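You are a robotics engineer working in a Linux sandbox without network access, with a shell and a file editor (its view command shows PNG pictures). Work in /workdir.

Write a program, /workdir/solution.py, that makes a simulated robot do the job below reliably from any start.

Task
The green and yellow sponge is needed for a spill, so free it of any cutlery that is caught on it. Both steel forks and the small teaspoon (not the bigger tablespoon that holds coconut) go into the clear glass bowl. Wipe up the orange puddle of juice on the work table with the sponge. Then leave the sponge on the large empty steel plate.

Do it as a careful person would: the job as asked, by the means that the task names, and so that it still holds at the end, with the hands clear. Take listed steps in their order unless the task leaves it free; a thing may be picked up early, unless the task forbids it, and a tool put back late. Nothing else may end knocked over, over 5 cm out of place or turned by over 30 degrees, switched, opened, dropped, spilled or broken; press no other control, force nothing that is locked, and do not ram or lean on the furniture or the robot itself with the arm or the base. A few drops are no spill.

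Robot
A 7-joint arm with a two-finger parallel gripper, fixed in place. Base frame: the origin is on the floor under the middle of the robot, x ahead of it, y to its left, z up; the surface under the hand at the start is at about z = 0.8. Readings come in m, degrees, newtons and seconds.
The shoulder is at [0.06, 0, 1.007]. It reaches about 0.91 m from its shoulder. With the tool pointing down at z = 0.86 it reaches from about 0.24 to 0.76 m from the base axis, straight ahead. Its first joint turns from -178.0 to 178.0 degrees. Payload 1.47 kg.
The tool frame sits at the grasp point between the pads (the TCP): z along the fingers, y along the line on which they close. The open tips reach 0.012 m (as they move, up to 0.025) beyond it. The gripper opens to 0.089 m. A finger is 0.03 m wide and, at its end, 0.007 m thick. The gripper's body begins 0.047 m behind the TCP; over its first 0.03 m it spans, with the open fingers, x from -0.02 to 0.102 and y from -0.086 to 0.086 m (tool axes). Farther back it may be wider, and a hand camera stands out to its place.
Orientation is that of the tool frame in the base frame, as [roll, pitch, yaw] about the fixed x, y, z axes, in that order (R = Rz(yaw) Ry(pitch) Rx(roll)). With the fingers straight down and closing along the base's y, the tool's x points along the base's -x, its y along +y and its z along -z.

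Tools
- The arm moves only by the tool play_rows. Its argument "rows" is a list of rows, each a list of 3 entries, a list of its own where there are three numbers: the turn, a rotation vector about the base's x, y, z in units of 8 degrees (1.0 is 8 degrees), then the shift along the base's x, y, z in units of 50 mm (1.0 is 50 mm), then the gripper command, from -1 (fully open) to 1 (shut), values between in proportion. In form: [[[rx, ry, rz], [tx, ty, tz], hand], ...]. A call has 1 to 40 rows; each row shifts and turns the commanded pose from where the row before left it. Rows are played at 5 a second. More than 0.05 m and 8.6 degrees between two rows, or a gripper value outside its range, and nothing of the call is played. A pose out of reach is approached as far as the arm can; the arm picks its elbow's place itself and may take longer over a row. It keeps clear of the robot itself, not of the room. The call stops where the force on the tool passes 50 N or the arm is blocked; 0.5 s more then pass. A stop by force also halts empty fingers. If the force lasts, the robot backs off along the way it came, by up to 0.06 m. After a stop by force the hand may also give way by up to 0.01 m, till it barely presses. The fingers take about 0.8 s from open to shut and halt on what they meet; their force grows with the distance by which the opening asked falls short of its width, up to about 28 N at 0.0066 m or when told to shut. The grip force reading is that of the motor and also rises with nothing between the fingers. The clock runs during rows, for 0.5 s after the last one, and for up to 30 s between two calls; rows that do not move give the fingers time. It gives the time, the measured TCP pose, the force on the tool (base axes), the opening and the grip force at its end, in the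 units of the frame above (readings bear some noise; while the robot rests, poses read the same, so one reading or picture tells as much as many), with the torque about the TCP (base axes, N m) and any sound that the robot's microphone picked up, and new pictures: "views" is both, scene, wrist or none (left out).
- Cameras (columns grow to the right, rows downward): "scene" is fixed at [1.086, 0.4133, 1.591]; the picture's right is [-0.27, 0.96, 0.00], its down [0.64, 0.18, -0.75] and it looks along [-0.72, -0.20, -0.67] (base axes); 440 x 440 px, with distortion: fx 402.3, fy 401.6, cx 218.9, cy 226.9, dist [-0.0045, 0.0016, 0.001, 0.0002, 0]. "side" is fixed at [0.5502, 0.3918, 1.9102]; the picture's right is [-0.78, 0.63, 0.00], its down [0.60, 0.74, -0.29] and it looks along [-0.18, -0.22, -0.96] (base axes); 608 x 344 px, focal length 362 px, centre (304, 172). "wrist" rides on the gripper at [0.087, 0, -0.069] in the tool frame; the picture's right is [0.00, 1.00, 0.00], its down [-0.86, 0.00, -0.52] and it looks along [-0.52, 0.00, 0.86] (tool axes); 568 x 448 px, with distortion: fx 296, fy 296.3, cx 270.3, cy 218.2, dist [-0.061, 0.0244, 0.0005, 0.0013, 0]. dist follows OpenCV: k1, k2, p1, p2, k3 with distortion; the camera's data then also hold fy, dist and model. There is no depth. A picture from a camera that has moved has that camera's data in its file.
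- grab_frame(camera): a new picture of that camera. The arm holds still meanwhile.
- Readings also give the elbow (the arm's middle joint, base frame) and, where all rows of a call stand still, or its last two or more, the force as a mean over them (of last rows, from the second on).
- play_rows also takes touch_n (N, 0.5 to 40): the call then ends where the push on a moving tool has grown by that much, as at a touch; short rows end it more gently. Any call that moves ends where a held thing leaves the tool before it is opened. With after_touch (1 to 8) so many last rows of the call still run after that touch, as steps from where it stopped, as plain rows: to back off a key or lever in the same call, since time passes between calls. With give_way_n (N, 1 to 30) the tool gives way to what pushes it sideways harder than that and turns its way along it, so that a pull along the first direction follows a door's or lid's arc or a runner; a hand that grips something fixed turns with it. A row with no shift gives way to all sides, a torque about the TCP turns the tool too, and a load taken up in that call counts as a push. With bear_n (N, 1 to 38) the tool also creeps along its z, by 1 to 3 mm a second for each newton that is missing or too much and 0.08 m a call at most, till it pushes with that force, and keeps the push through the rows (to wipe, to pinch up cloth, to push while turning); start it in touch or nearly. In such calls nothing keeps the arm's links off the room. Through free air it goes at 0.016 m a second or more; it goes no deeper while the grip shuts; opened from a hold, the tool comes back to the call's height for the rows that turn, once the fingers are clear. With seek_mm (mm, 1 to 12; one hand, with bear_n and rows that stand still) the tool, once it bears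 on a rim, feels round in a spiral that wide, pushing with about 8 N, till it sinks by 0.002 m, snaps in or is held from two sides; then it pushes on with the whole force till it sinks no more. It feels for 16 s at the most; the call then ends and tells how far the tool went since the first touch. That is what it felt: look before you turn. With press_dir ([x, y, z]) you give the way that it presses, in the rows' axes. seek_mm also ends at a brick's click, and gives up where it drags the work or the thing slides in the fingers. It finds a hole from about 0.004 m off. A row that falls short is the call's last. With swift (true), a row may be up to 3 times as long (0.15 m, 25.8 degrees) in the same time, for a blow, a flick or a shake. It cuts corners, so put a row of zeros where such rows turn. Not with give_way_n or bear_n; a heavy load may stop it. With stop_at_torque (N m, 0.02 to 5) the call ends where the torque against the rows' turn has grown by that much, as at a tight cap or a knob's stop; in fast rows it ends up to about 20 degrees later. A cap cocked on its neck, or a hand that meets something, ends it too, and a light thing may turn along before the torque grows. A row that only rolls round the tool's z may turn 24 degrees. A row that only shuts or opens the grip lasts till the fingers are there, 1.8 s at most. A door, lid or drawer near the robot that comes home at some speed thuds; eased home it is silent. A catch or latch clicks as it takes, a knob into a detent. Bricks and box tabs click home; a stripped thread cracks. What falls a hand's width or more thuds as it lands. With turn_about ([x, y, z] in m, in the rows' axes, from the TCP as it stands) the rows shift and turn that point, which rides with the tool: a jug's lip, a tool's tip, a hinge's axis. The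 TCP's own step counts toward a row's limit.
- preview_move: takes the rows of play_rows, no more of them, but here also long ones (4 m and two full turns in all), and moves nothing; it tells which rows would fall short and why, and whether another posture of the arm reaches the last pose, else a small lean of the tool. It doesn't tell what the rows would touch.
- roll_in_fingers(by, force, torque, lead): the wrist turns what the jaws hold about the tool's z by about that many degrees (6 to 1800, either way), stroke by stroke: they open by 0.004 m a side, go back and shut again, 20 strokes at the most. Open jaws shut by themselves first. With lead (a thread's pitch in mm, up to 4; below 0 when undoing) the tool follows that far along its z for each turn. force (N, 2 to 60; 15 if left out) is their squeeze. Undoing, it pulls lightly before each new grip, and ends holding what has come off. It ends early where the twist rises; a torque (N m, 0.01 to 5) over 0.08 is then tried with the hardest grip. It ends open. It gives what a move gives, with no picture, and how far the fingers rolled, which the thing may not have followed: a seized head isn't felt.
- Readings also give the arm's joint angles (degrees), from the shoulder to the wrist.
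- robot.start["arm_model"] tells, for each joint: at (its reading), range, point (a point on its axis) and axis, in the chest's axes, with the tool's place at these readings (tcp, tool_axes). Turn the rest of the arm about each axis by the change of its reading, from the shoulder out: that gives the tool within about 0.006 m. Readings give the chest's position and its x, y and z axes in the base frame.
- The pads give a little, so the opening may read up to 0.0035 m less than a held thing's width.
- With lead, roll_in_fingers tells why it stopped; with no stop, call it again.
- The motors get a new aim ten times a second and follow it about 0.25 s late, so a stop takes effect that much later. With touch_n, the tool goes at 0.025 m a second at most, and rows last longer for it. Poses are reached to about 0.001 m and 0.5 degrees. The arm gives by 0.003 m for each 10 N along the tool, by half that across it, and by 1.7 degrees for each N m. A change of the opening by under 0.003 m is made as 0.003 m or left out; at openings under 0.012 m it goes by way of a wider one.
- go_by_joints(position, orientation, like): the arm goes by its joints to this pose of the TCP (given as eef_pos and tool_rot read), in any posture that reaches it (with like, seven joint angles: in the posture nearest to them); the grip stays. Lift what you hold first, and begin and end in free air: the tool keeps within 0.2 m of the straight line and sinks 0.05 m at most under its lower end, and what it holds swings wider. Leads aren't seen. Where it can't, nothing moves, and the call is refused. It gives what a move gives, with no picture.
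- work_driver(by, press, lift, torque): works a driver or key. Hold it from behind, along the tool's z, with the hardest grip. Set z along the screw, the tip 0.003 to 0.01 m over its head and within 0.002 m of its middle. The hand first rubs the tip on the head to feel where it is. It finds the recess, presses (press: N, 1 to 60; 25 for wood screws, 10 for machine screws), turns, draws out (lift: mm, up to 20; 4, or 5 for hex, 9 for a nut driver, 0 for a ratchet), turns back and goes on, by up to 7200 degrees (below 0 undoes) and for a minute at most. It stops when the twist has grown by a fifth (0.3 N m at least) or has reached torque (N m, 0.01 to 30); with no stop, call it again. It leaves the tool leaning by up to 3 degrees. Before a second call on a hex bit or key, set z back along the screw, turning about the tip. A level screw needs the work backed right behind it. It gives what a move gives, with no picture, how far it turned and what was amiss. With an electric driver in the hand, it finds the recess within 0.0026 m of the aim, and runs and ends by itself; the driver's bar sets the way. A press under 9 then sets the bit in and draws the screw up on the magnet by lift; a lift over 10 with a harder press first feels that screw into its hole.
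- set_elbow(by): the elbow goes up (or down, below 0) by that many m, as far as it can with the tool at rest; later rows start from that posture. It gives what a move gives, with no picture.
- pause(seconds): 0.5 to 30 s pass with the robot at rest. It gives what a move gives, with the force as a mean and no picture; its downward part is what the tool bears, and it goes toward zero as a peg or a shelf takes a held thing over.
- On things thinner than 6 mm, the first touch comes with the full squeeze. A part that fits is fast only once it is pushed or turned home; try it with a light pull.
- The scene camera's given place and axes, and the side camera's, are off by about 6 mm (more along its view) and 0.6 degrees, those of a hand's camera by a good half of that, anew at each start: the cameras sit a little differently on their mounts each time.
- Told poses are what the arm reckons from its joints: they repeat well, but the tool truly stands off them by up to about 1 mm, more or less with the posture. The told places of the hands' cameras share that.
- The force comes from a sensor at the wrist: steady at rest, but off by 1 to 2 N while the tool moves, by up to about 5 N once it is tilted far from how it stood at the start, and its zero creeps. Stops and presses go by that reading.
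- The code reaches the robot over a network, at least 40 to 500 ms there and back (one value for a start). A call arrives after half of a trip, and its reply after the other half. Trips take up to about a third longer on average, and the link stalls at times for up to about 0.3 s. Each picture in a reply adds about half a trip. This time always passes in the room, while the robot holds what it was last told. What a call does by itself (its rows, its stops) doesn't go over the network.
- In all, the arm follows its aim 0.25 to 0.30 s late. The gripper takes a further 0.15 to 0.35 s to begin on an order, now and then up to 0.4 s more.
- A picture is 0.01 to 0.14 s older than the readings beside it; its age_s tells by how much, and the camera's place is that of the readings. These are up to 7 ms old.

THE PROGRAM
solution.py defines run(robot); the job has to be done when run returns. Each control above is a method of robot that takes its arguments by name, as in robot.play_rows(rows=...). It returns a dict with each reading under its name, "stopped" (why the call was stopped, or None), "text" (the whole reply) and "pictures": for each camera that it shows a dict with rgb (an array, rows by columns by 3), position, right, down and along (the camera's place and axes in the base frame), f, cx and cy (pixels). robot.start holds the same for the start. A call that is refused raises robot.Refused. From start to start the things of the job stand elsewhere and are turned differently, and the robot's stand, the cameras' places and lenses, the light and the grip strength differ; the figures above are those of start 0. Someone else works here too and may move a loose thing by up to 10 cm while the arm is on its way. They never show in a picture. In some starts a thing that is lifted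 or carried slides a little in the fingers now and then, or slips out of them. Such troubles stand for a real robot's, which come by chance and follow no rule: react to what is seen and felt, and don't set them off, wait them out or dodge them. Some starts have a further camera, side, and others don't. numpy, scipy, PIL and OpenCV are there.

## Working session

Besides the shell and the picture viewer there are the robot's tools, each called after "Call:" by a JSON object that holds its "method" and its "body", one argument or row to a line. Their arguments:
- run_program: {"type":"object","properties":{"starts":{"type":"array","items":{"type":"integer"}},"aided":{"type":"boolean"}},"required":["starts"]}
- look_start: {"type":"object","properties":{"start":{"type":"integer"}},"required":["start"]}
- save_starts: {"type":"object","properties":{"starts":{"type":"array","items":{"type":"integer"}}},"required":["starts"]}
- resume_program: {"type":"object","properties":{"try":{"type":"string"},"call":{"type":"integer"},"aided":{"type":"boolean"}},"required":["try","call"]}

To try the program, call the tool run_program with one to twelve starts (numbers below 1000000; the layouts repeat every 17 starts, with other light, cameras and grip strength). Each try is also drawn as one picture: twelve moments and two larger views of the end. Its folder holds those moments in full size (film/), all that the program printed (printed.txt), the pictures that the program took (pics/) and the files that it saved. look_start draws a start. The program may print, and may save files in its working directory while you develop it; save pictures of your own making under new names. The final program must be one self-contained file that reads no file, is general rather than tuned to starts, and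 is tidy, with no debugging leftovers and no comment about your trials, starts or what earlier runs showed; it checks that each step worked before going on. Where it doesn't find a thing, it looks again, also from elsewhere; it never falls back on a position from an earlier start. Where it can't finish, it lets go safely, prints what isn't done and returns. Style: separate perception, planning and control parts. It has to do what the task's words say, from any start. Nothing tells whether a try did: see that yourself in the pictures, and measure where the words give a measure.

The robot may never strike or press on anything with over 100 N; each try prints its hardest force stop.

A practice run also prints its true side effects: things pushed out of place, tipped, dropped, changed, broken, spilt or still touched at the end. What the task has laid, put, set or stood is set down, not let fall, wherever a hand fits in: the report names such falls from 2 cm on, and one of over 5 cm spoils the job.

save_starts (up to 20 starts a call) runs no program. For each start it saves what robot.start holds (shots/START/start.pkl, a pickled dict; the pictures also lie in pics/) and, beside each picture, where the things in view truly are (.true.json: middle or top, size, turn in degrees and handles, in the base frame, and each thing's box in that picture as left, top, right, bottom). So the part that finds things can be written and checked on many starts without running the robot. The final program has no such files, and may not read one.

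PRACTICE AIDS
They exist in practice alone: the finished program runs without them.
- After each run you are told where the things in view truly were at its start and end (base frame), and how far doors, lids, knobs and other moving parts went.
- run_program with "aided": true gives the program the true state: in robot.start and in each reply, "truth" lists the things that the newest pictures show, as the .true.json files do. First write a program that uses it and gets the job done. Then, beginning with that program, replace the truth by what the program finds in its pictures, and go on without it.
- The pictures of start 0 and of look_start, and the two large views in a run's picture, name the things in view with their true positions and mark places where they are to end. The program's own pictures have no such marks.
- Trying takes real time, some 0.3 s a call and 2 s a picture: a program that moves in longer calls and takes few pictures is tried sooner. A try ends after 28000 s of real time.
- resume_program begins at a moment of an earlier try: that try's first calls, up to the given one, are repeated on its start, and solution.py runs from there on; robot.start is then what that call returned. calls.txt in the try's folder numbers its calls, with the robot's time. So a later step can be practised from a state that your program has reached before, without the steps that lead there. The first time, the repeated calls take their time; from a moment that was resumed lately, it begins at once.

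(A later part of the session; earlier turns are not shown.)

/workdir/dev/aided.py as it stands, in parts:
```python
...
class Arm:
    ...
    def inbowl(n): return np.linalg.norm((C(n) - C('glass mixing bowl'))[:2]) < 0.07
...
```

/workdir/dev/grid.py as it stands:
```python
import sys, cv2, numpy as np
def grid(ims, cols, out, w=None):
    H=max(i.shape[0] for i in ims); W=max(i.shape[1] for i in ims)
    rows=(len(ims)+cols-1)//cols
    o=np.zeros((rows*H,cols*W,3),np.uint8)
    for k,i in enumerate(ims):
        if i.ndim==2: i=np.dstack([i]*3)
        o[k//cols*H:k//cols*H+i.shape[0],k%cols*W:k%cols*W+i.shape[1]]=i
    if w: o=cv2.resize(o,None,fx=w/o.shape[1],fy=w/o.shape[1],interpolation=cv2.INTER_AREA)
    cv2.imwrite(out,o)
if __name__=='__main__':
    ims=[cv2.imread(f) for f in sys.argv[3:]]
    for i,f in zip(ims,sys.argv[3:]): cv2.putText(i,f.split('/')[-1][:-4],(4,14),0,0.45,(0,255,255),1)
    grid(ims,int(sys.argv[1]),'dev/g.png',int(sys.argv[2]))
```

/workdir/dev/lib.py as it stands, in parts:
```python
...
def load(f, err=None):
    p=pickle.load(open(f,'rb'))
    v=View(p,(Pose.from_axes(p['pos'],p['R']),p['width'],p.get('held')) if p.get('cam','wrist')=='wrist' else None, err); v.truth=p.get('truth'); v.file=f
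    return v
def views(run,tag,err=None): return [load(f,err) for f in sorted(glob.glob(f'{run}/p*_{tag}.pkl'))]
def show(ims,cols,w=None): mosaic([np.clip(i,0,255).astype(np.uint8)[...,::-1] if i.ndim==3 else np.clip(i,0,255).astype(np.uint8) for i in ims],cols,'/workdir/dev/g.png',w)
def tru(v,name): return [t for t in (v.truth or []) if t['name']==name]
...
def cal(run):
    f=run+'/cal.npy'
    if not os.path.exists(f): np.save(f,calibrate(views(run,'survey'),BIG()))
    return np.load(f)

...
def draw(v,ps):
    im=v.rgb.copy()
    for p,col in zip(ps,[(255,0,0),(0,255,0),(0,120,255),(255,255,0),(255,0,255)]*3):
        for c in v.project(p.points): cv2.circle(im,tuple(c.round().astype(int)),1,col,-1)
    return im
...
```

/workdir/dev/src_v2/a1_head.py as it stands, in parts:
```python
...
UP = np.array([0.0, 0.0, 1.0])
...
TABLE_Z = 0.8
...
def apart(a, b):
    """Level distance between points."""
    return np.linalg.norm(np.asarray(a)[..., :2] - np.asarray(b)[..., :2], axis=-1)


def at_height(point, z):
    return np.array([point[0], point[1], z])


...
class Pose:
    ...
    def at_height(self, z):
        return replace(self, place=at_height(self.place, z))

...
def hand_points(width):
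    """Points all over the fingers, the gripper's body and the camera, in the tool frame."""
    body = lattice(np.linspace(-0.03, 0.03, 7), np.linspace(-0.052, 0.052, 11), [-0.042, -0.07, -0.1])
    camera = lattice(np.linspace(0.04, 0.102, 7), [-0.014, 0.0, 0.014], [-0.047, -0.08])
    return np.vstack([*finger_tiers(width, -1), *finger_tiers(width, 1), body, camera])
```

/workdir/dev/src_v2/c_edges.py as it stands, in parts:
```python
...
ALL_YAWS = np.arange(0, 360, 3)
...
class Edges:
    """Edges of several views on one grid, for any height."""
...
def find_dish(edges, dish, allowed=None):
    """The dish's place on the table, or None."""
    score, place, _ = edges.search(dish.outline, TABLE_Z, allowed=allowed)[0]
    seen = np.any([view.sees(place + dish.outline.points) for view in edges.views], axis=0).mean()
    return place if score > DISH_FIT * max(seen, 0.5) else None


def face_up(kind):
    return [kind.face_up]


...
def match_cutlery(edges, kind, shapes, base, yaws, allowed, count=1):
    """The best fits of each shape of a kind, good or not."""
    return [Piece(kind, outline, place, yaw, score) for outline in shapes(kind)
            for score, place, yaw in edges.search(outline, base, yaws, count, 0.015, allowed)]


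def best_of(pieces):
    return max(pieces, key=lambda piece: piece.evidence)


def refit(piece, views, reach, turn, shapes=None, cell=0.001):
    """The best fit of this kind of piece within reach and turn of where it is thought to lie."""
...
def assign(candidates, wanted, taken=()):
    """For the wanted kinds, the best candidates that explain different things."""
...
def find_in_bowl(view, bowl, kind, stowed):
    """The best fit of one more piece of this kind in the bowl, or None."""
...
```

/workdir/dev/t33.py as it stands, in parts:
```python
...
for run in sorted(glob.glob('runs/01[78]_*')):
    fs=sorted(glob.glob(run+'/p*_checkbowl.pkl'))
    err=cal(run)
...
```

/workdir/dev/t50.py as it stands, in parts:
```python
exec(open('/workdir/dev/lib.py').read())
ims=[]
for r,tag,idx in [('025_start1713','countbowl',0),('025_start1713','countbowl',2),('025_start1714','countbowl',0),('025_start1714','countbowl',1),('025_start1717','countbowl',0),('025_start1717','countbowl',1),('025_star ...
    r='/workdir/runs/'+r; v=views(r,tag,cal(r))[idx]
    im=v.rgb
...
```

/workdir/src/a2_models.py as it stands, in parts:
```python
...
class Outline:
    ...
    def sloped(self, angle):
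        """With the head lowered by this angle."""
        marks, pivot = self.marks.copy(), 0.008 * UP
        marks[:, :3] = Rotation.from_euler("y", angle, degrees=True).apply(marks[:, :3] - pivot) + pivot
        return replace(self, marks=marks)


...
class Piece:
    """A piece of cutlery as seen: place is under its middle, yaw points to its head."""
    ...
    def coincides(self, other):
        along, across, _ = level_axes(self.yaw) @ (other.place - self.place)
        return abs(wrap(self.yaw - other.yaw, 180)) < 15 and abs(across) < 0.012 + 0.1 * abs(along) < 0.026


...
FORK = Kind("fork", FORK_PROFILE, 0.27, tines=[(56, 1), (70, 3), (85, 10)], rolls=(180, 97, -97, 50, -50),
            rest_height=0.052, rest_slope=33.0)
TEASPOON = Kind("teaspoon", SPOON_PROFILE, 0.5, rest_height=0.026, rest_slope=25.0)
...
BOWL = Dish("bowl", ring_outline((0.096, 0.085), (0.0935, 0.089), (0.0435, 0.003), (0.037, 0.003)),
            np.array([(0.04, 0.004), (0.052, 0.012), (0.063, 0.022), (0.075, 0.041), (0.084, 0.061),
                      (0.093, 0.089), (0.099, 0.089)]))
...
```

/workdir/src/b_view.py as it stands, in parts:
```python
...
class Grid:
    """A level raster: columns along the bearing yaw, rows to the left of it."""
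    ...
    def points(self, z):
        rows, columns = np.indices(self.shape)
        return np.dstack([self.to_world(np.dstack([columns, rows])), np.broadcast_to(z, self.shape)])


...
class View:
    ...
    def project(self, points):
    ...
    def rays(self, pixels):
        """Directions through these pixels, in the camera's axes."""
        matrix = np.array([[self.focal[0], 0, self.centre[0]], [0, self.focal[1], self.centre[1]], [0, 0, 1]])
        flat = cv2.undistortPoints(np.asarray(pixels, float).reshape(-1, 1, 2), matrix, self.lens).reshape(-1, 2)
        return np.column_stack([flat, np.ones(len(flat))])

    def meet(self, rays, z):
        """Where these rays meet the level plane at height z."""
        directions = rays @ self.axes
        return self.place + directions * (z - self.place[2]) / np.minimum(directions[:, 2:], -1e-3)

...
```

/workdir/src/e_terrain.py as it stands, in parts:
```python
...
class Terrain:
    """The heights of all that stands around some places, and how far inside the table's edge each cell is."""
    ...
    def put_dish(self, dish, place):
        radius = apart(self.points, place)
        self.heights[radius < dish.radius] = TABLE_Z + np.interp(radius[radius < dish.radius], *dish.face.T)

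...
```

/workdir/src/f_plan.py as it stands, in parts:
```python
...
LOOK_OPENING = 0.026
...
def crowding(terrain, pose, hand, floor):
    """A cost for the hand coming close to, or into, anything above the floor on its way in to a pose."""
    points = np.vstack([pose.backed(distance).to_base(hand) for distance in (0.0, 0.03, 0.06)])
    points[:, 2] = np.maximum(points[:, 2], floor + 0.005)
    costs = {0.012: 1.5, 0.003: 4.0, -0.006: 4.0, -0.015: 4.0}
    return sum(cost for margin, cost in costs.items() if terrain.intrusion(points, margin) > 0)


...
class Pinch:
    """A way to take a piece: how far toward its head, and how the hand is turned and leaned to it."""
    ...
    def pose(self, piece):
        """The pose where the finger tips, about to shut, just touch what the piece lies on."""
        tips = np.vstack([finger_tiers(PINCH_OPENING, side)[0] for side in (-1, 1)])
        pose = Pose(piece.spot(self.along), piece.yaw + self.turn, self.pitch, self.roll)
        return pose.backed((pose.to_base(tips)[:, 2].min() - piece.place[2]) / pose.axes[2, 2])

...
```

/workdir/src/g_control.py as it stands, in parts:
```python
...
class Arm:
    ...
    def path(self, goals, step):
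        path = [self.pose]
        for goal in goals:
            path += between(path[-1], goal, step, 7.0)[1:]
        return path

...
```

View /workdir/dev/g.png

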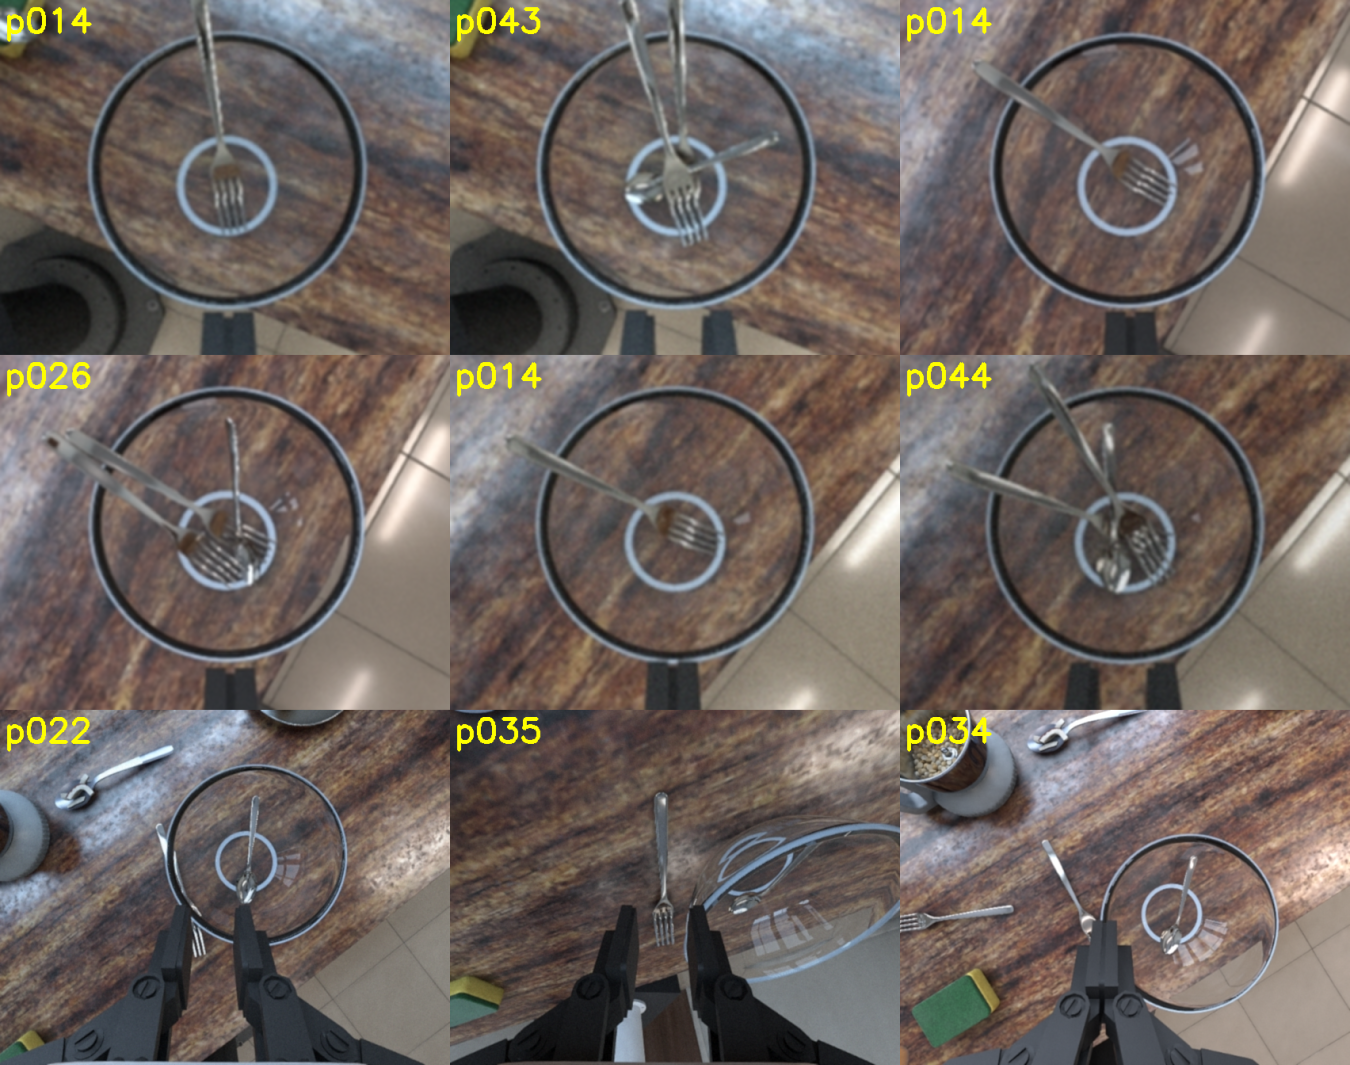

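```bash
cd /workdir && cat > dev/t51.py <<'E'
exec(open('/workdir/dev/lib.py').read())
ims=[]
for r,tag,idx in [('025_start1713','countbowl',0),('025_start1714','countbowl',0),('025_start1717','countbowl',0),('024_start1702','checkbowl',0),('024_start1709','checkbowl',0),('024_start1711','checkbowl',0)]:
    r='/workdir/runs/'+r; v=views(r,tag,cal(r))[idx]
    e=Edges([v],Grid(v.meet(v.rays([v.centre]),0.85)[0],(0.4,0.4),0.002)); bowl=find_dish(e,BOWL)
    edges=Edges([v],Grid(bowl,(0.3,0.3),0.0015)); allowed=apart(edges.grid.points(0.0),bowl)<0.065
    h=best_of(match_cutlery(edges,FORK,lambda k:[k.face_up.sloped(30)],TABLE_Z+0.052,ALL_YAWS,allowed))
    print(r[14:],'hint %.2f'%h.score,(h.place-bowl).round(3),h.yaw,'now',find_in_bowl(v,bowl,FORK,[]))
    res=[]
    for s in (21,26,30,34,38):
        row=[]
        for z in (0.04,0.046,0.052,0.058,0.064):
            p=refit(replace(h,outline=FORK.face_up.sloped(s),place=at_height(h.place,0.8+z)),[v],0.012,4); row.append('%.2f'%p.score); res.append(p)
        print('  ',s,*row)
    p=best_of(res); im=draw(v,[p]); c=v.project(bowl+0.05*UP).astype(int); ims.append(cv2.resize(cv2.getRectSubPix(im,(284,224),tuple(map(float,c))),(568,448),interpolation=cv2.INTER_CUBIC))
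show(ims,3,1350)
E
python3 dev/t51.py | cut -c1-150
```

```text
025_start1713 hint 0.21 [0.007 0.039 0.052] 258.0 now None
   21 0.35 0.32 0.26 0.25 0.23
   26 0.33 0.30 0.27 0.27 0.30
   30 0.37 0.36 0.33 0.29 0.33
   34 0.38 0.38 0.33 0.32 0.31
   38 0.35 0.36 0.34 0.32 0.33
025_start1714 hint 0.30 [ 0.042 -0.009  0.052] 180.0 now Piece(kind=<__main__.Kind object at 0x7fc89a776f90>, outline=Outline(marks=array([[-9.3273746
         0.00000000e+00,  2.00000000e+00],
       [-8.90183921e-02, -5.40000000e-03,  3.54712116e-02,
         9.00000000e+01,  1.00000000e+00],
       [-8.15354139e-02, -5.40000000e-03,  3.26416113e-02,
         9.00000000e+01,  1.00000000e+00],
       [-7.40524358e-02, -5.40000000e-03,  2.98120109e-02,
         9.00117846e+01,  1.00000000e+00],
       [-6.63534835e-02, -5.29919117e-03,  2.75473865e-02,
         9.09548413e+01,  1.00000000e+00],
       [-5.85848899e-02, -5.16587635e-03,  2.54649397e-02,
         9.09548413e+01,  1.00000000e+00],
       [-5.08162963e-02, -5.03256153e-03,  2.33824929e-02,
         9.09548413e+01,  1.00000000e+00],
       [-4.30469541e-02, -4.89751756e-03,  2.13021690e-02,
         9.20762573e+01,  1.00000000e+00],
       [-3.51458758e-02, -4.45818156e-03,  1.95954446e-02,
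         9.31480961e+01,  1.00000000e+00],
       [-2.72447975e-02, -4.01884555e-03,  1.78887202e-02,
         9.31480961e+01,  1.00000000e+00],
       [-1.94136102e-02, -3.61950872e-03,  1.59943428e-02,
         9.25765718e+01,  1.00000000e+00],
       [-1.16517926e-02, -3.25987267e-03,  1.39137124e-02,
         9.25765718e+01,  1.00000000e+00],
       [-3.88997497e-03, -2.90023662e-03,  1.18330819e-02,
         9.18630502e+01,  1.00000000e+00],
       [ 3.78265709e-03, -2.74013724e-03,  9.50202216e-03,
         9.11457628e+01,  1.00000000e+00],
       [ 1.14271232e-02, -2.69868150e-03,  7.11075619e-03,
         8.60161286e+01,  1.00000000e+00],
       [ 1.85446807e-02, -4.23996142e-03,  3.92519506e-03,
         6.94439548e+01,  1.00000000e+00],
       [ 2.51038110e-02, -7.04894895e-03,  1.10239540e-04,
         6.93761620e+01,  1.00000000e+00],
       [ 3.14292818e-02, -1.00435858e-02, -4.10950323e-03,
         6.75838525e+01,  1.00000000e+00],
       [ 3.78013066e-02, -1.17079902e-02, -9.17653169e-03,
         8.25930879e+01,  1.00000000e+00],
       [ 4.44219096e-02, -1.22148326e-02, -1.41427984e-02,
         9.14320962e+01,  1.00000000e+00],
       [ 5.13054570e-02, -1.20148951e-02, -1.85269963e-02,
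         9.09294371e+01,  1.00000000e+00],
       [ 5.91860049e-02, -1.20000000e-02, -2.03203726e-02,
         9.00000000e+01,  1.00000000e+00],
       [ 6.75106899e-02, -1.18865960e-02, -2.09519790e-02,
         9.19091524e+01,  1.00000000e+00],
       [ 7.63266786e-02, -1.16200774e-02, -2.02965765e-02,
         9.19091524e+01,  1.00000000e+00],
       [ 8.56661555e-02, -1.13243134e-02, -1.82744484e-02,
         9.22906100e+01,  1.00000000e+00],
       [-1.01692097e-01, -5.40000000e-03,  4.02636244e-02,
         9.00000000e+01, -1.00000000e+00],
       [-1.08239703e-01, -5.40000000e-03,  4.27395247e-02,
         9.00000000e+01, -1.00000000e+00],
       [-8.90183921e-02,  5.40000000e-03,  3.54712116e-02,
         9.00000000e+01,  1.00000000e+00],
       [-8.15354139e-02,  5.40000000e-03,  3.26416113e-02,
         9.00000000e+01,  1.00000000e+00],
       [-7.40524358e-02,  5.40000000e-03,  2.98120109e-02,
         8.99882154e+01,  1.00000000e+00],
       [-6.63534835e-02,  5.29919117e-03,  2.75473865e-02,
         8.90451587e+01,  1.00000000e+00],
       [-5.85848899e-02,  5.16587635e-03,  2.54649397e-02,
         8.90451587e+01,  1.00000000e+00],
       [-5.08162963e-02,  5.03256153e-03,  2.33824929e-02,
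         8.90451587e+01,  1.00000000e+00],
       [-4.30469541e-02,  4.89751756e-03,  2.13021690e-02,
         8.79237427e+01,  1.00000000e+00],
       [-3.51458758e-02,  4.45818156e-03,  1.95954446e-02,
         8.68519039e+01,  1.00000000e+00],
       [-2.72447975e-02,  4.01884555e-03,  1.78887202e-02,
         8.68519039e+01,  1.00000000e+00],
       [-1.94136102e-02,  3.61950872e-03,  1.59943428e-02,
         8.74234282e+01,  1.00000000e+00],
       [-1.16517926e-02,  3.25987267e-03,  1.39137124e-02,
         8.74234282e+01,  1.00000000e+00],
       [-3.88997497e-03,  2.90023662e-03,  1.18330819e-02,
         8.81369498e+01,  1.00000000e+00],
       [ 3.78265709e-03,  2.74013724e-03,  9.50202216e-03,
         8.88542372e+01,  1.00000000e+00],
       [ 1.14271232e-02,  2.69868150e-03,  7.11075619e-03,
         9.39838714e+01,  1.00000000e+00],
       [ 1.85446807e-02,  4.23996142e-03,  3.92519506e-03,
         1.10556045e+02,  1.00000000e+00],
       [ 2.51038110e-02,  7.04894895e-03,  1.10239540e-04,
         1.10623838e+02,  1.00000000e+00],
       [ 3.14292818e-02,  1.00435858e-02, -4.10950323e-03,
         1.12416147e+02,  1.00000000e+00],
       [ 3.78013066e-02,  1.17079902e-02, -9.17653169e-03,
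         9.74069121e+01,  1.00000000e+00],
       [ 4.44219096e-02,  1.22148326e-02, -1.41427984e-02,
         8.85679038e+01,  1.00000000e+00],
       [ 5.13054570e-02,  1.20148951e-02, -1.85269963e-02,
         8.90705629e+01,  1.00000000e+00],
       [ 5.91860049e-02,  1.20000000e-02, -2.03203726e-02,
         9.00000000e+01,  1.00000000e+00],
       [ 6.75106899e-02,  1.18865960e-02, -2.09519790e-02,
         8.80908476e+01,  1.00000000e+00],
       [ 7.63266786e-02,  1.16200774e-02, -2.02965765e-02,
         8.80908476e+01,  1.00000000e+00],
       [ 8.56661555e-02,  1.13243134e-02, -1.82744484e-02,
         8.77093900e+01,  1.00000000e+00],
       [-1.01692097e-01,  5.40000000e-03,  4.02636244e-02,
         9.00000000e+01, -1.00000000e+00],
       [-1.08239703e-01,  5.40000000e-03,  4.27395247e-02,
         9.00000000e+01, -1.00000000e+00],
       [ 4.99475285e-02, -8.90000000e-03, -1.81462138e-02,
         9.00000000e+01,  6.00000000e-01],
       [ 4.99475285e-02, -4.70000000e-03, -1.81462138e-02,
         9.00000000e+01,  6.00000000e-01],
       [ 4.99475285e-02, -2.10000000e-03, -1.81462138e-02,
         9.00000000e+01,  6.00000000e-01],
       [ 4.99475285e-02,  2.10000000e-03, -1.81462138e-02,
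         9.00000000e+01,  6.00000000e-01],
       [ 4.99475285e-02,  4.70000000e-03, -1.81462138e-02,
         9.00000000e+01,  6.00000000e-01],
       [ 4.99475285e-02,  8.90000000e-03, -1.81462138e-02,
         9.00000000e+01,  6.00000000e-01],
       [ 6.37594762e-02, -8.90000000e-03, -2.12308536e-02,
         9.00000000e+01,  6.00000000e-01],
       [ 6.37594762e-02, -4.70000000e-03, -2.12308536e-02,
         9.00000000e+01,  6.00000000e-01],
       [ 6.37594762e-02, -2.10000000e-03, -2.12308536e-02,
         9.00000000e+01,  6.00000000e-01],
       [ 6.37594762e-02,  2.10000000e-03, -2.12308536e-02,
         9.00000000e+01,  6.00000000e-01],
       [ 6.37594762e-02,  4.70000000e-03, -2.12308536e-02,
         9.00000000e+01,  6.00000000e-01],
       [ 6.37594762e-02,  8.90000000e-03, -2.12308536e-02,
         9.00000000e+01,  6.00000000e-01],
       [ 8.02986358e-02, -8.90000000e-03, -2.00012913e-02,
         9.00000000e+01,  6.00000000e-01],
       [ 8.02986358e-02, -4.70000000e-03, -2.00012913e-02,
         9.00000000e+01,  6.00000000e-01],
       [ 8.02986358e-02, -2.10000000e-03, -2.00012913e-02,
         9.00000000e+01,  6.00000000e-01],
       [ 8.02986358e-02,  2.10000000e-03, -2.00012913e-02,
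         9.00000000e+01,  6.00000000e-01],
       [ 8.02986358e-02,  4.70000000e-03, -2.00012913e-02,
         9.00000000e+01,  6.00000000e-01],
       [ 8.02986358e-02,  8.90000000e-03, -2.00012913e-02,
         9.00000000e+01,  6.00000000e-01]]), doubt=0.0), place=array([ 0.35252413, -0.45401742,  0.852     ]), yaw=177.5, score=0.4278578758239746)
   21 0.47 0.41 0.39 0.34 0.34
   26 0.47 0.48 0.43 0.37 0.34
   30 0.51 0.48 0.45 0.42 0.35
   34 0.52 0.54 0.49 0.49 0.41
   38 0.46 0.49 0.49 0.44 0.48
025_start1717 hint 0.21 [0.027 0.033 0.052] 243.0 now None
   21 0.36 0.29 0.25 0.24 0.20
   26 0.32 0.30 0.31 0.24 0.26
   30 0.30 0.29 0.28 0.24 0.27
   34 0.36 0.35 0.33 0.30 0.31
   38 0.30 0.39 0.39 0.32 0.29
024_start1702 hint 0.15 [ 0.036 -0.003  0.052] 177.0 now None
   21 0.37 0.34 0.31 0.26 0.24
   26 0.40 0.36 0.36 0.28 0.27
   30 0.37 0.38 0.35 0.32 0.29
   34 0.38 0.40 0.42 0.34 0.29
   38 0.35 0.41 0.37 0.37 0.32
024_start1709 hint 0.26 [ 0.018 -0.033  0.052] 120.0 now Piece(kind=<__main__.Kind object at 0x7fc89a776f90>, outline=Outline(marks=array([[-9.3273746
         0.00000000e+00,  2.00000000e+00],
       [-8.90183921e-02, -5.40000000e-03,  3.54712116e-02,
         9.00000000e+01,  1.00000000e+00],
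       [-8.15354139e-02, -5.40000000e-03,  3.26416113e-02,
         9.00000000e+01,  1.00000000e+00],
       [-7.40524358e-02, -5.40000000e-03,  2.98120109e-02,
         9.00117846e+01,  1.00000000e+00],
       [-6.63534835e-02, -5.29919117e-03,  2.75473865e-02,
         9.09548413e+01,  1.00000000e+00],
       [-5.85848899e-02, -5.16587635e-03,  2.54649397e-02,
         9.09548413e+01,  1.00000000e+00],
       [-5.08162963e-02, -5.03256153e-03,  2.33824929e-02,
         9.09548413e+01,  1.00000000e+00],
       [-4.30469541e-02, -4.89751756e-03,  2.13021690e-02,
         9.20762573e+01,  1.00000000e+00],
       [-3.51458758e-02, -4.45818156e-03,  1.95954446e-02,
         9.31480961e+01,  1.00000000e+00],
       [-2.72447975e-02, -4.01884555e-03,  1.78887202e-02,
         9.31480961e+01,  1.00000000e+00],
       [-1.94136102e-02, -3.61950872e-03,  1.59943428e-02,
         9.25765718e+01,  1.00000000e+00],
       [-1.16517926e-02, -3.25987267e-03,  1.39137124e-02,
         9.25765718e+01,  1.00000000e+00],
       [-3.88997497e-03, -2.90023662e-03,  1.18330819e-02,
         9.18630502e+01,  1.00000000e+00],
       [ 3.78265709e-03, -2.74013724e-03,  9.50202216e-03,
         9.11457628e+01,  1.00000000e+00],
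       [ 1.14271232e-02, -2.69868150e-03,  7.11075619e-03,
         8.60161286e+01,  1.00000000e+00],
       [ 1.85446807e-02, -4.23996142e-03,  3.92519506e-03,
         6.94439548e+01,  1.00000000e+00],
       [ 2.51038110e-02, -7.04894895e-03,  1.10239540e-04,
         6.93761620e+01,  1.00000000e+00],
       [ 3.14292818e-02, -1.00435858e-02, -4.10950323e-03,
         6.75838525e+01,  1.00000000e+00],
       [ 3.78013066e-02, -1.17079902e-02, -9.17653169e-03,
         8.25930879e+01,  1.00000000e+00],
       [ 4.44219096e-02, -1.22148326e-02, -1.41427984e-02,
         9.14320962e+01,  1.00000000e+00],
       [ 5.13054570e-02, -1.20148951e-02, -1.85269963e-02,
         9.09294371e+01,  1.00000000e+00],
       [ 5.91860049e-02, -1.20000000e-02, -2.03203726e-02,
         9.00000000e+01,  1.00000000e+00],
       [ 6.75106899e-02, -1.18865960e-02, -2.09519790e-02,
         9.19091524e+01,  1.00000000e+00],
       [ 7.63266786e-02, -1.16200774e-02, -2.02965765e-02,
         9.19091524e+01,  1.00000000e+00],
       [ 8.56661555e-02, -1.13243134e-02, -1.82744484e-02,
         9.22906100e+01,  1.00000000e+00],
       [-1.01692097e-01, -5.40000000e-03,  4.02636244e-02,
         9.00000000e+01, -1.00000000e+00],
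       [-1.08239703e-01, -5.40000000e-03,  4.27395247e-02,
         9.00000000e+01, -1.00000000e+00],
       [-8.90183921e-02,  5.40000000e-03,  3.54712116e-02,
         9.00000000e+01,  1.00000000e+00],
       [-8.15354139e-02,  5.40000000e-03,  3.26416113e-02,
         9.00000000e+01,  1.00000000e+00],
       [-7.40524358e-02,  5.40000000e-03,  2.98120109e-02,
         8.99882154e+01,  1.00000000e+00],
       [-6.63534835e-02,  5.29919117e-03,  2.75473865e-02,
         8.90451587e+01,  1.00000000e+00],
       [-5.85848899e-02,  5.16587635e-03,  2.54649397e-02,
         8.90451587e+01,  1.00000000e+00],
       [-5.08162963e-02,  5.03256153e-03,  2.33824929e-02,
         8.90451587e+01,  1.00000000e+00],
       [-4.30469541e-02,  4.89751756e-03,  2.13021690e-02,
         8.79237427e+01,  1.00000000e+00],
       [-3.51458758e-02,  4.45818156e-03,  1.95954446e-02,
         8.68519039e+01,  1.00000000e+00],
       [-2.72447975e-02,  4.01884555e-03,  1.78887202e-02,
         8.68519039e+01,  1.00000000e+00],
       [-1.94136102e-02,  3.61950872e-03,  1.59943428e-02,
         8.74234282e+01,  1.00000000e+00],
       [-1.16517926e-02,  3.25987267e-03,  1.39137124e-02,
         8.74234282e+01,  1.00000000e+00],
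       [-3.88997497e-03,  2.90023662e-03,  1.18330819e-02,
         8.81369498e+01,  1.00000000e+00],
       [ 3.78265709e-03,  2.74013724e-03,  9.50202216e-03,
         8.88542372e+01,  1.00000000e+00],
       [ 1.14271232e-02,  2.69868150e-03,  7.11075619e-03,
         9.39838714e+01,  1.00000000e+00],
       [ 1.85446807e-02,  4.23996142e-03,  3.92519506e-03,
         1.10556045e+02,  1.00000000e+00],
       [ 2.51038110e-02,  7.04894895e-03,  1.10239540e-04,
         1.10623838e+02,  1.00000000e+00],
       [ 3.14292818e-02,  1.00435858e-02, -4.10950323e-03,
         1.12416147e+02,  1.00000000e+00],
       [ 3.78013066e-02,  1.17079902e-02, -9.17653169e-03,
         9.74069121e+01,  1.00000000e+00],
       [ 4.44219096e-02,  1.22148326e-02, -1.41427984e-02,
         8.85679038e+01,  1.00000000e+00],
       [ 5.13054570e-02,  1.20148951e-02, -1.85269963e-02,
         8.90705629e+01,  1.00000000e+00],
       [ 5.91860049e-02,  1.20000000e-02, -2.03203726e-02,
         9.00000000e+01,  1.00000000e+00],
       [ 6.75106899e-02,  1.18865960e-02, -2.09519790e-02,
         8.80908476e+01,  1.00000000e+00],
       [ 7.63266786e-02,  1.16200774e-02, -2.02965765e-02,
         8.80908476e+01,  1.00000000e+00],
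       [ 8.56661555e-02,  1.13243134e-02, -1.82744484e-02,
         8.77093900e+01,  1.00000000e+00],
       [-1.01692097e-01,  5.40000000e-03,  4.02636244e-02,
         9.00000000e+01, -1.00000000e+00],
       [-1.08239703e-01,  5.40000000e-03,  4.27395247e-02,
         9.00000000e+01, -1.00000000e+00],
       [ 4.99475285e-02, -8.90000000e-03, -1.81462138e-02,
         9.00000000e+01,  6.00000000e-01],
       [ 4.99475285e-02, -4.70000000e-03, -1.81462138e-02,
         9.00000000e+01,  6.00000000e-01],
       [ 4.99475285e-02, -2.10000000e-03, -1.81462138e-02,
         9.00000000e+01,  6.00000000e-01],
       [ 4.99475285e-02,  2.10000000e-03, -1.81462138e-02,
         9.00000000e+01,  6.00000000e-01],
       [ 4.99475285e-02,  4.70000000e-03, -1.81462138e-02,
         9.00000000e+01,  6.00000000e-01],
       [ 4.99475285e-02,  8.90000000e-03, -1.81462138e-02,
         9.00000000e+01,  6.00000000e-01],
       [ 6.37594762e-02, -8.90000000e-03, -2.12308536e-02,
         9.00000000e+01,  6.00000000e-01],
       [ 6.37594762e-02, -4.70000000e-03, -2.12308536e-02,
         9.00000000e+01,  6.00000000e-01],
       [ 6.37594762e-02, -2.10000000e-03, -2.12308536e-02,
         9.00000000e+01,  6.00000000e-01],
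       [ 6.37594762e-02,  2.10000000e-03, -2.12308536e-02,
         9.00000000e+01,  6.00000000e-01],
       [ 6.37594762e-02,  4.70000000e-03, -2.12308536e-02,
         9.00000000e+01,  6.00000000e-01],
       [ 6.37594762e-02,  8.90000000e-03, -2.12308536e-02,
         9.00000000e+01,  6.00000000e-01],
       [ 8.02986358e-02, -8.90000000e-03, -2.00012913e-02,
         9.00000000e+01,  6.00000000e-01],
       [ 8.02986358e-02, -4.70000000e-03, -2.00012913e-02,
         9.00000000e+01,  6.00000000e-01],
       [ 8.02986358e-02, -2.10000000e-03, -2.00012913e-02,
         9.00000000e+01,  6.00000000e-01],
       [ 8.02986358e-02,  2.10000000e-03, -2.00012913e-02,
         9.00000000e+01,  6.00000000e-01],
       [ 8.02986358e-02,  4.70000000e-03, -2.00012913e-02,
         9.00000000e+01,  6.00000000e-01],
       [ 8.02986358e-02,  8.90000000e-03, -2.00012913e-02,
         9.00000000e+01,  6.00000000e-01]]), doubt=0.0), place=array([ 0.30355358, -0.44495422,  0.852     ]), yaw=119.5, score=0.35461902618408203)
   21 0.35 0.35 0.35 0.29 0.24
   26 0.39 0.42 0.38 0.29 0.26
   30 0.48 0.48 0.39 0.34 0.29
   34 0.46 0.49 0.46 0.37 0.35
   38 0.51 0.51 0.48 0.44 0.38
024_start1711 hint 0.21 [0.031 0.028 0.052] 225.0 now Piece(kind=<__main__.Kind object at 0x7fc89a776f90>, outline=Outline(marks=array([[-8.75762269e-
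         0.00000000e+00,  2.00000000e+00],
       [-8.36249836e-02, -5.40000000e-03,  4.90585400e-02,
         9.00000000e+01,  1.00000000e+00],
       [-7.66767804e-02, -5.40000000e-03,  4.50931810e-02,
         9.00000000e+01,  1.00000000e+00],
       [-6.97285772e-02, -5.40000000e-03,  4.11278220e-02,
         9.00117846e+01,  1.00000000e+00],
       [-6.24786770e-02, -5.29919117e-03,  3.76866974e-02,
         9.09548413e+01,  1.00000000e+00],
       [-5.51314942e-02, -5.16587635e-03,  3.44146132e-02,
         9.09548413e+01,  1.00000000e+00],
       [-4.77843113e-02, -5.03256153e-03,  3.11425290e-02,
         9.09548413e+01,  1.00000000e+00],
       [-4.04360570e-02, -4.89751756e-03,  2.78724245e-02,
         9.20762573e+01,  1.00000000e+00],
       [-3.28992446e-02, -4.45818156e-03,  2.49507117e-02,
         9.31480961e+01,  1.00000000e+00],
       [-2.53624322e-02, -4.01884555e-03,  2.20289990e-02,
         9.31480961e+01,  1.00000000e+00],
       [-1.79240057e-02, -3.61950872e-03,  1.89328769e-02,
         9.25765718e+01,  1.00000000e+00],
       [-1.05832313e-02, -3.25987267e-03,  1.56636467e-02,
         9.25765718e+01,  1.00000000e+00],
       [-3.24245680e-03, -2.90023662e-03,  1.23944165e-02,
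         9.18630502e+01,  1.00000000e+00],
       [ 3.97105434e-03, -2.74013724e-03,  8.89179184e-03,
         9.11457628e+01,  1.00000000e+00],
       [ 1.11473279e-02, -2.69868150e-03,  5.33410836e-03,
         8.60161286e+01,  1.00000000e+00],
       [ 1.76789250e-02, -4.23996142e-03,  1.07433546e-03,
         6.94439548e+01,  1.00000000e+00],
       [ 2.35605110e-02, -7.04894895e-03, -3.71972566e-03,
         6.93761620e+01,  1.00000000e+00],
       [ 2.91479915e-02, -1.00435858e-02, -8.87703803e-03,
         6.75838525e+01,  1.00000000e+00],
       [ 3.46489082e-02, -1.17079902e-02, -1.48784873e-02,
         8.25930879e+01,  1.00000000e+00],
       [ 4.04111053e-02, -1.22148326e-02, -2.08193015e-02,
         9.14320962e+01,  1.00000000e+00],
       [ 4.65240652e-02, -1.20148951e-02, -2.62263467e-02,
         9.09294371e+01,  1.00000000e+00],
       [ 5.40270446e-02, -1.20000000e-02, -2.92304329e-02,
         9.00000000e+01,  1.00000000e+00],
       [ 6.21504339e-02, -1.18865960e-02, -3.11565308e-02,
         9.19091524e+01,  1.00000000e+00],
       [ 7.09604108e-02, -1.16200774e-02, -3.18883218e-02,
         9.19091524e+01,  1.00000000e+00],
       [ 8.05012337e-02, -1.13243134e-02, -3.13521055e-02,
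         9.22906100e+01,  1.00000000e+00],
       [-9.53929555e-02, -5.40000000e-03,  5.57745544e-02,
         9.00000000e+01, -1.00000000e+00],
       [-1.01472633e-01, -5.40000000e-03,  5.92442435e-02,
         9.00000000e+01, -1.00000000e+00],
       [-8.36249836e-02,  5.40000000e-03,  4.90585400e-02,
         9.00000000e+01,  1.00000000e+00],
       [-7.66767804e-02,  5.40000000e-03,  4.50931810e-02,
         9.00000000e+01,  1.00000000e+00],
       [-6.97285772e-02,  5.40000000e-03,  4.11278220e-02,
         8.99882154e+01,  1.00000000e+00],
       [-6.24786770e-02,  5.29919117e-03,  3.76866974e-02,
         8.90451587e+01,  1.00000000e+00],
       [-5.51314942e-02,  5.16587635e-03,  3.44146132e-02,
         8.90451587e+01,  1.00000000e+00],
       [-4.77843113e-02,  5.03256153e-03,  3.11425290e-02,
         8.90451587e+01,  1.00000000e+00],
       [-4.04360570e-02,  4.89751756e-03,  2.78724245e-02,
         8.79237427e+01,  1.00000000e+00],
       [-3.28992446e-02,  4.45818156e-03,  2.49507117e-02,
         8.68519039e+01,  1.00000000e+00],
       [-2.53624322e-02,  4.01884555e-03,  2.20289990e-02,
         8.68519039e+01,  1.00000000e+00],
       [-1.79240057e-02,  3.61950872e-03,  1.89328769e-02,
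         8.74234282e+01,  1.00000000e+00],
       [-1.05832313e-02,  3.25987267e-03,  1.56636467e-02,
         8.74234282e+01,  1.00000000e+00],
       [-3.24245680e-03,  2.90023662e-03,  1.23944165e-02,
         8.81369498e+01,  1.00000000e+00],
       [ 3.97105434e-03,  2.74013724e-03,  8.89179184e-03,
         8.88542372e+01,  1.00000000e+00],
       [ 1.11473279e-02,  2.69868150e-03,  5.33410836e-03,
         9.39838714e+01,  1.00000000e+00],
       [ 1.76789250e-02,  4.23996142e-03,  1.07433546e-03,
         1.10556045e+02,  1.00000000e+00],
       [ 2.35605110e-02,  7.04894895e-03, -3.71972566e-03,
         1.10623838e+02,  1.00000000e+00],
       [ 2.91479915e-02,  1.00435858e-02, -8.87703803e-03,
         1.12416147e+02,  1.00000000e+00],
       [ 3.46489082e-02,  1.17079902e-02, -1.48784873e-02,
         9.74069121e+01,  1.00000000e+00],
       [ 4.04111053e-02,  1.22148326e-02, -2.08193015e-02,
         8.85679038e+01,  1.00000000e+00],
       [ 4.65240652e-02,  1.20148951e-02, -2.62263467e-02,
         8.90705629e+01,  1.00000000e+00],
       [ 5.40270446e-02,  1.20000000e-02, -2.92304329e-02,
         9.00000000e+01,  1.00000000e+00],
       [ 6.21504339e-02,  1.18865960e-02, -3.11565308e-02,
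         8.80908476e+01,  1.00000000e+00],
       [ 7.09604108e-02,  1.16200774e-02, -3.18883218e-02,
         8.80908476e+01,  1.00000000e+00],
       [ 8.05012337e-02,  1.13243134e-02, -3.13521055e-02,
         8.77093900e+01,  1.00000000e+00],
       [-9.53929555e-02,  5.40000000e-03,  5.57745544e-02,
         9.00000000e+01, -1.00000000e+00],
       [-1.01472633e-01,  5.40000000e-03,  5.92442435e-02,
         9.00000000e+01, -1.00000000e+00],
       [ 4.52424226e-02, -8.90000000e-03, -2.56378254e-02,
         9.00000000e+01,  6.00000000e-01],
       [ 4.52424226e-02, -4.70000000e-03, -2.56378254e-02,
         9.00000000e+01,  6.00000000e-01],
       [ 4.52424226e-02, -2.10000000e-03, -2.56378254e-02,
         9.00000000e+01,  6.00000000e-01],
       [ 4.52424226e-02,  2.10000000e-03, -2.56378254e-02,
         9.00000000e+01,  6.00000000e-01],
       [ 4.52424226e-02,  4.70000000e-03, -2.56378254e-02,
         9.00000000e+01,  6.00000000e-01],
       [ 4.52424226e-02,  8.90000000e-03, -2.56378254e-02,
         9.00000000e+01,  6.00000000e-01],
       [ 5.84017783e-02, -8.90000000e-03, -3.08451528e-02,
         9.00000000e+01,  6.00000000e-01],
       [ 5.84017783e-02, -4.70000000e-03, -3.08451528e-02,
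         9.00000000e+01,  6.00000000e-01],
       [ 5.84017783e-02, -2.10000000e-03, -3.08451528e-02,
         9.00000000e+01,  6.00000000e-01],
       [ 5.84017783e-02,  2.10000000e-03, -3.08451528e-02,
         9.00000000e+01,  6.00000000e-01],
       [ 5.84017783e-02,  4.70000000e-03, -3.08451528e-02,
         9.00000000e+01,  6.00000000e-01],
       [ 5.84017783e-02,  8.90000000e-03, -3.08451528e-02,
         9.00000000e+01,  6.00000000e-01],
       [ 7.49296593e-02, -8.90000000e-03, -3.22180231e-02,
         9.00000000e+01,  6.00000000e-01],
       [ 7.49296593e-02, -4.70000000e-03, -3.22180231e-02,
         9.00000000e+01,  6.00000000e-01],
       [ 7.49296593e-02, -2.10000000e-03, -3.22180231e-02,
         9.00000000e+01,  6.00000000e-01],
       [ 7.49296593e-02,  2.10000000e-03, -3.22180231e-02,
         9.00000000e+01,  6.00000000e-01],
       [ 7.49296593e-02,  4.70000000e-03, -3.22180231e-02,
         9.00000000e+01,  6.00000000e-01],
       [ 7.49296593e-02,  8.90000000e-03, -3.22180231e-02,
         9.00000000e+01,  6.00000000e-01]]), doubt=0.0), place=array([0.65148754, 0.08206206, 0.852     ]), yaw=225.0, score=0.3276342749595642)
   21 0.32 0.34 0.33 0.30 0.24
   26 0.36 0.28 0.31 0.29 0.28
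   30 0.38 0.37 0.33 0.32 0.25
   34 0.40 0.37 0.42 0.39 0.33
   38 0.35 0.35 0.36 0.38 0.35
```

View /workdir/dev/g.png

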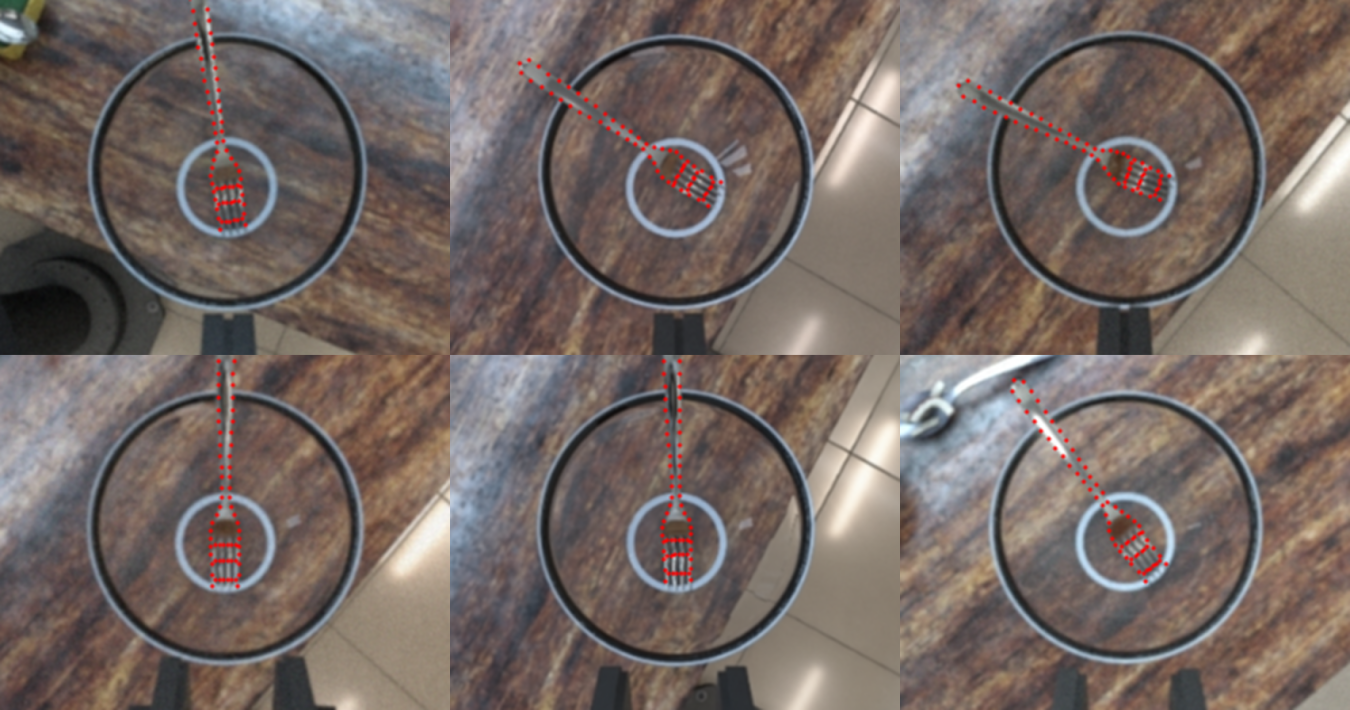

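```bash
cd /workdir && cat > dev/t52.py <<'E'
exec(open('/workdir/dev/lib.py').read())
bowl=np.array([0.55,0.0,0.8]); T=Terrain([bowl]); T.put_dish(BOWL,bowl)
hand=hand_points(LOOK_OPENING)
for kind in (FORK,TEASPOON):
    print(kind.name,'cols: tangent offset; each: present / with tail+45 (crowding)')
    for d in (0.08,0.09,0.1,0.11,0.12,0.13,0.14):
        row=[]
        for off in (-0.06,-0.03,0,0.03,0.06):
            p=Piece(kind,kind.face_up,bowl+np.array([off,d,0]),0.0,1)
            def best(offsets,pitches,rolls):
                r=[]
                for w in itertools.product(offsets,(180,0),pitches,rolls):
                    q=Pinch(*w); r.append((crowding(T,q.pose(p),hand,0.8),abs(w[2])+2*abs(w[3]),w))
                return min(r)
            a=best([x for x in (-0.003,-0.016,-0.03,-0.045) if x>-0.25*kind.length],(0,12,22,32),(0,9,-9,17,-17))
            b=best([-0.003,0.012,0.012-kind.length/2],(0,22,32,45),(0,9,-9,17,-17))
            row.append('%4.1f/%4.1f %-17s'%(a[0],b[0],'%d,%d,%d,%d'%(b[2][0]*1000,*b[2][1:])))
        print(d,*row)
E
python3 dev/t52.py
```

```text
fork cols: tangent offset; each: present / with tail+45 (crowding)
0.08  0.0/ 0.0 -85,180,0,0        5.5/ 0.0 -85,0,22,0        13.5/ 1.5 -85,0,45,0        13.5/ 9.5 -85,0,45,-9       13.5/ 9.5 12,180,45,0      
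0.09  0.0/ 0.0 -85,180,0,0        5.5/ 0.0 -85,0,22,0         9.5/ 0.0 -85,0,45,-9       13.5/ 5.5 -85,0,45,-17       9.5/ 5.5 12,180,45,9      
0.1  0.0/ 0.0 -85,180,0,0        1.5/ 0.0 -85,0,22,0         9.5/ 0.0 -85,0,45,0        13.5/ 1.5 -85,0,45,-17       5.5/ 1.5 12,180,45,9      
0.11  0.0/ 0.0 -85,180,0,0        0.0/ 0.0 -85,0,22,0         5.5/ 0.0 -85,0,32,0         9.5/ 0.0 -85,0,45,-17       1.5/ 0.0 12,180,45,17     
0.12  0.0/ 0.0 -85,0,0,0          0.0/ 0.0 -85,0,0,-9         1.5/ 0.0 -85,0,32,0         1.5/ 0.0 -85,0,45,0         0.0/ 0.0 12,180,45,0      
0.13  0.0/ 0.0 -85,0,0,0          0.0/ 0.0 -85,0,0,0          0.0/ 0.0 -85,0,22,0         0.0/ 0.0 -85,0,45,0         0.0/ 0.0 12,180,32,0      
0.14  0.0/ 0.0 -85,0,0,0          0.0/ 0.0 -85,0,0,0          0.0/ 0.0 -85,0,0,-9         0.0/ 0.0 -85,0,32,0         0.0/ 0.0 12,180,22,0      
teaspoon cols: tangent offset; each: present / with tail+45 (crowding)
0.08  1.5/ 0.0 -58,0,22,0         9.5/ 0.0 -58,0,45,-17      13.5/ 9.5 -58,0,45,-9       13.5/13.5 -58,0,0,0         13.5/ 5.5 12,180,45,17     
0.09  1.5/ 0.0 -58,0,22,0         9.5/ 0.0 -58,0,45,-9       13.5/ 5.5 -58,0,45,-17      13.5/ 9.5 12,180,45,17       9.5/ 1.5 12,180,45,17     
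0.1  0.0/ 0.0 -58,0,22,0         5.5/ 0.0 -58,0,45,0         9.5/ 1.5 -58,0,45,-17       9.5/ 5.5 12,180,45,17       5.5/ 1.5 12,180,45,0      
0.11  0.0/ 0.0 -58,180,0,9        1.5/ 0.0 -58,0,32,0         5.5/ 0.0 -58,0,45,-17       5.5/ 1.5 12,180,45,17       1.5/ 0.0 12,180,45,9      
0.12  0.0/ 0.0 -58,180,0,0        0.0/ 0.0 -58,0,32,0         1.5/ 0.0 -58,0,45,0         1.5/ 0.0 12,180,45,17       0.0/ 0.0 -3,180,45,0      
0.13  0.0/ 0.0 -58,0,0,0          0.0/ 0.0 -58,0,22,0         0.0/ 0.0 -58,0,45,0         0.0/ 0.0 12,180,22,17       0.0/ 0.0 12,180,32,0      
0.14  0.0/ 0.0 -58,0,0,0          0.0/ 0.0 -58,0,0,-9         0.0/ 0.0 -58,0,32,0         0.0/ 0.0 12,180,45,0        0.0/ 0.0 12,180,22,0      
```

```bash
cd /workdir && cat > dev/t53.py <<'E'
exec(open('/workdir/dev/lib.py').read())
from multiprocessing import Pool
cv2.setNumThreads(1)
fs=[f for r in sorted(glob.glob('/workdir/runs/01[5-9]_*')+glob.glob('/workdir/runs/025_*')) for f in sorted(glob.glob(r+'/p*_checkbowl.pkl'))+sorted(glob.glob(r+'/p*_countbowl.pkl'))[:2]]
def variants():
    yield 'now',leaning,0.0,0.0015,4
    new=lambda k:[k.face_up.sloped(s) for s in (k.rest_slope+2,k.rest_slope-8,-k.rest_slope)]+[o.sloped(k.rest_slope-4) for o in k.tumbled]
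    yield 'steep',new,-0.004,0.0015,4
    yield 'fine',new,-0.004,0.001,4
def work(f):
    r=os.path.dirname(f); v=load(f,cal(r))
    b=tru(v,'glass mixing bowl')
    if not b: return []
    bowl=at_height(b[0]['centre'],0.8); out=[]
    T=[(t['name'],Piece(FORK,FORK.face_up,np.array(t['centre']),t['yaw'],1)) for t in v.truth if t['name'] in('fork','teaspoon') and apart(t['centre'],bowl)<0.07]
    for name,shapes,dz,cell,cnt in variants():
        edges=Edges([v],Grid(bowl,(0.28,0.28),cell)); allowed=apart(edges.grid.points(0.0),bowl)<0.06
        for kind in (FORK,TEASPOON):
            hints=match_cutlery(edges,kind,shapes,TABLE_Z+kind.rest_height+dz,ALL_YAWS,allowed,cnt)
            for i,(n,t) in enumerate([x for x in T if x[0]==kind.name]+[(None,None)]):
                others=[p for _,p in T if p is not t]
                fits=[refit(h,[v],0.004,3) for h in assign(hints,[kind]*6,others)]
                fits=[p for p in fits if not any(p.coincides(o) for o in others)]
                if t is not None: fits=[p for p in fits if p.coincides(t)]
                out.append((name,kind.name,t is not None,len(T),max([p.score-2*p.outline.doubt for p in fits],default=0),f[14:]))
    return out
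if __name__=='__main__':
    fs=fs[::2]; print(len(fs))
    with Pool(2) as P: R=sum(P.map(work,fs),[])
    pickle.dump(R,open('/workdir/dev/inbowl.pk','wb'))
    for name in ('now','steep','fine'):
        for k in ('fork','teaspoon'):
            pos=np.array([r[4] for r in R if r[:3]==(name,k,True)]); neg=np.array([r[4] for r in R if r[:3]==(name,k,False)])
            print(name,k,len(pos),'pos',np.percentile(pos,[0,5,10,25,50,75]).round(2),'neg',np.percentile(neg,[50,90,97,100]).round(2))
E
time timeout 570 python3 dev/t53.py
```

```text
59
real	9m30.018s
user	0m0.595s
sys	0m0.115s
```

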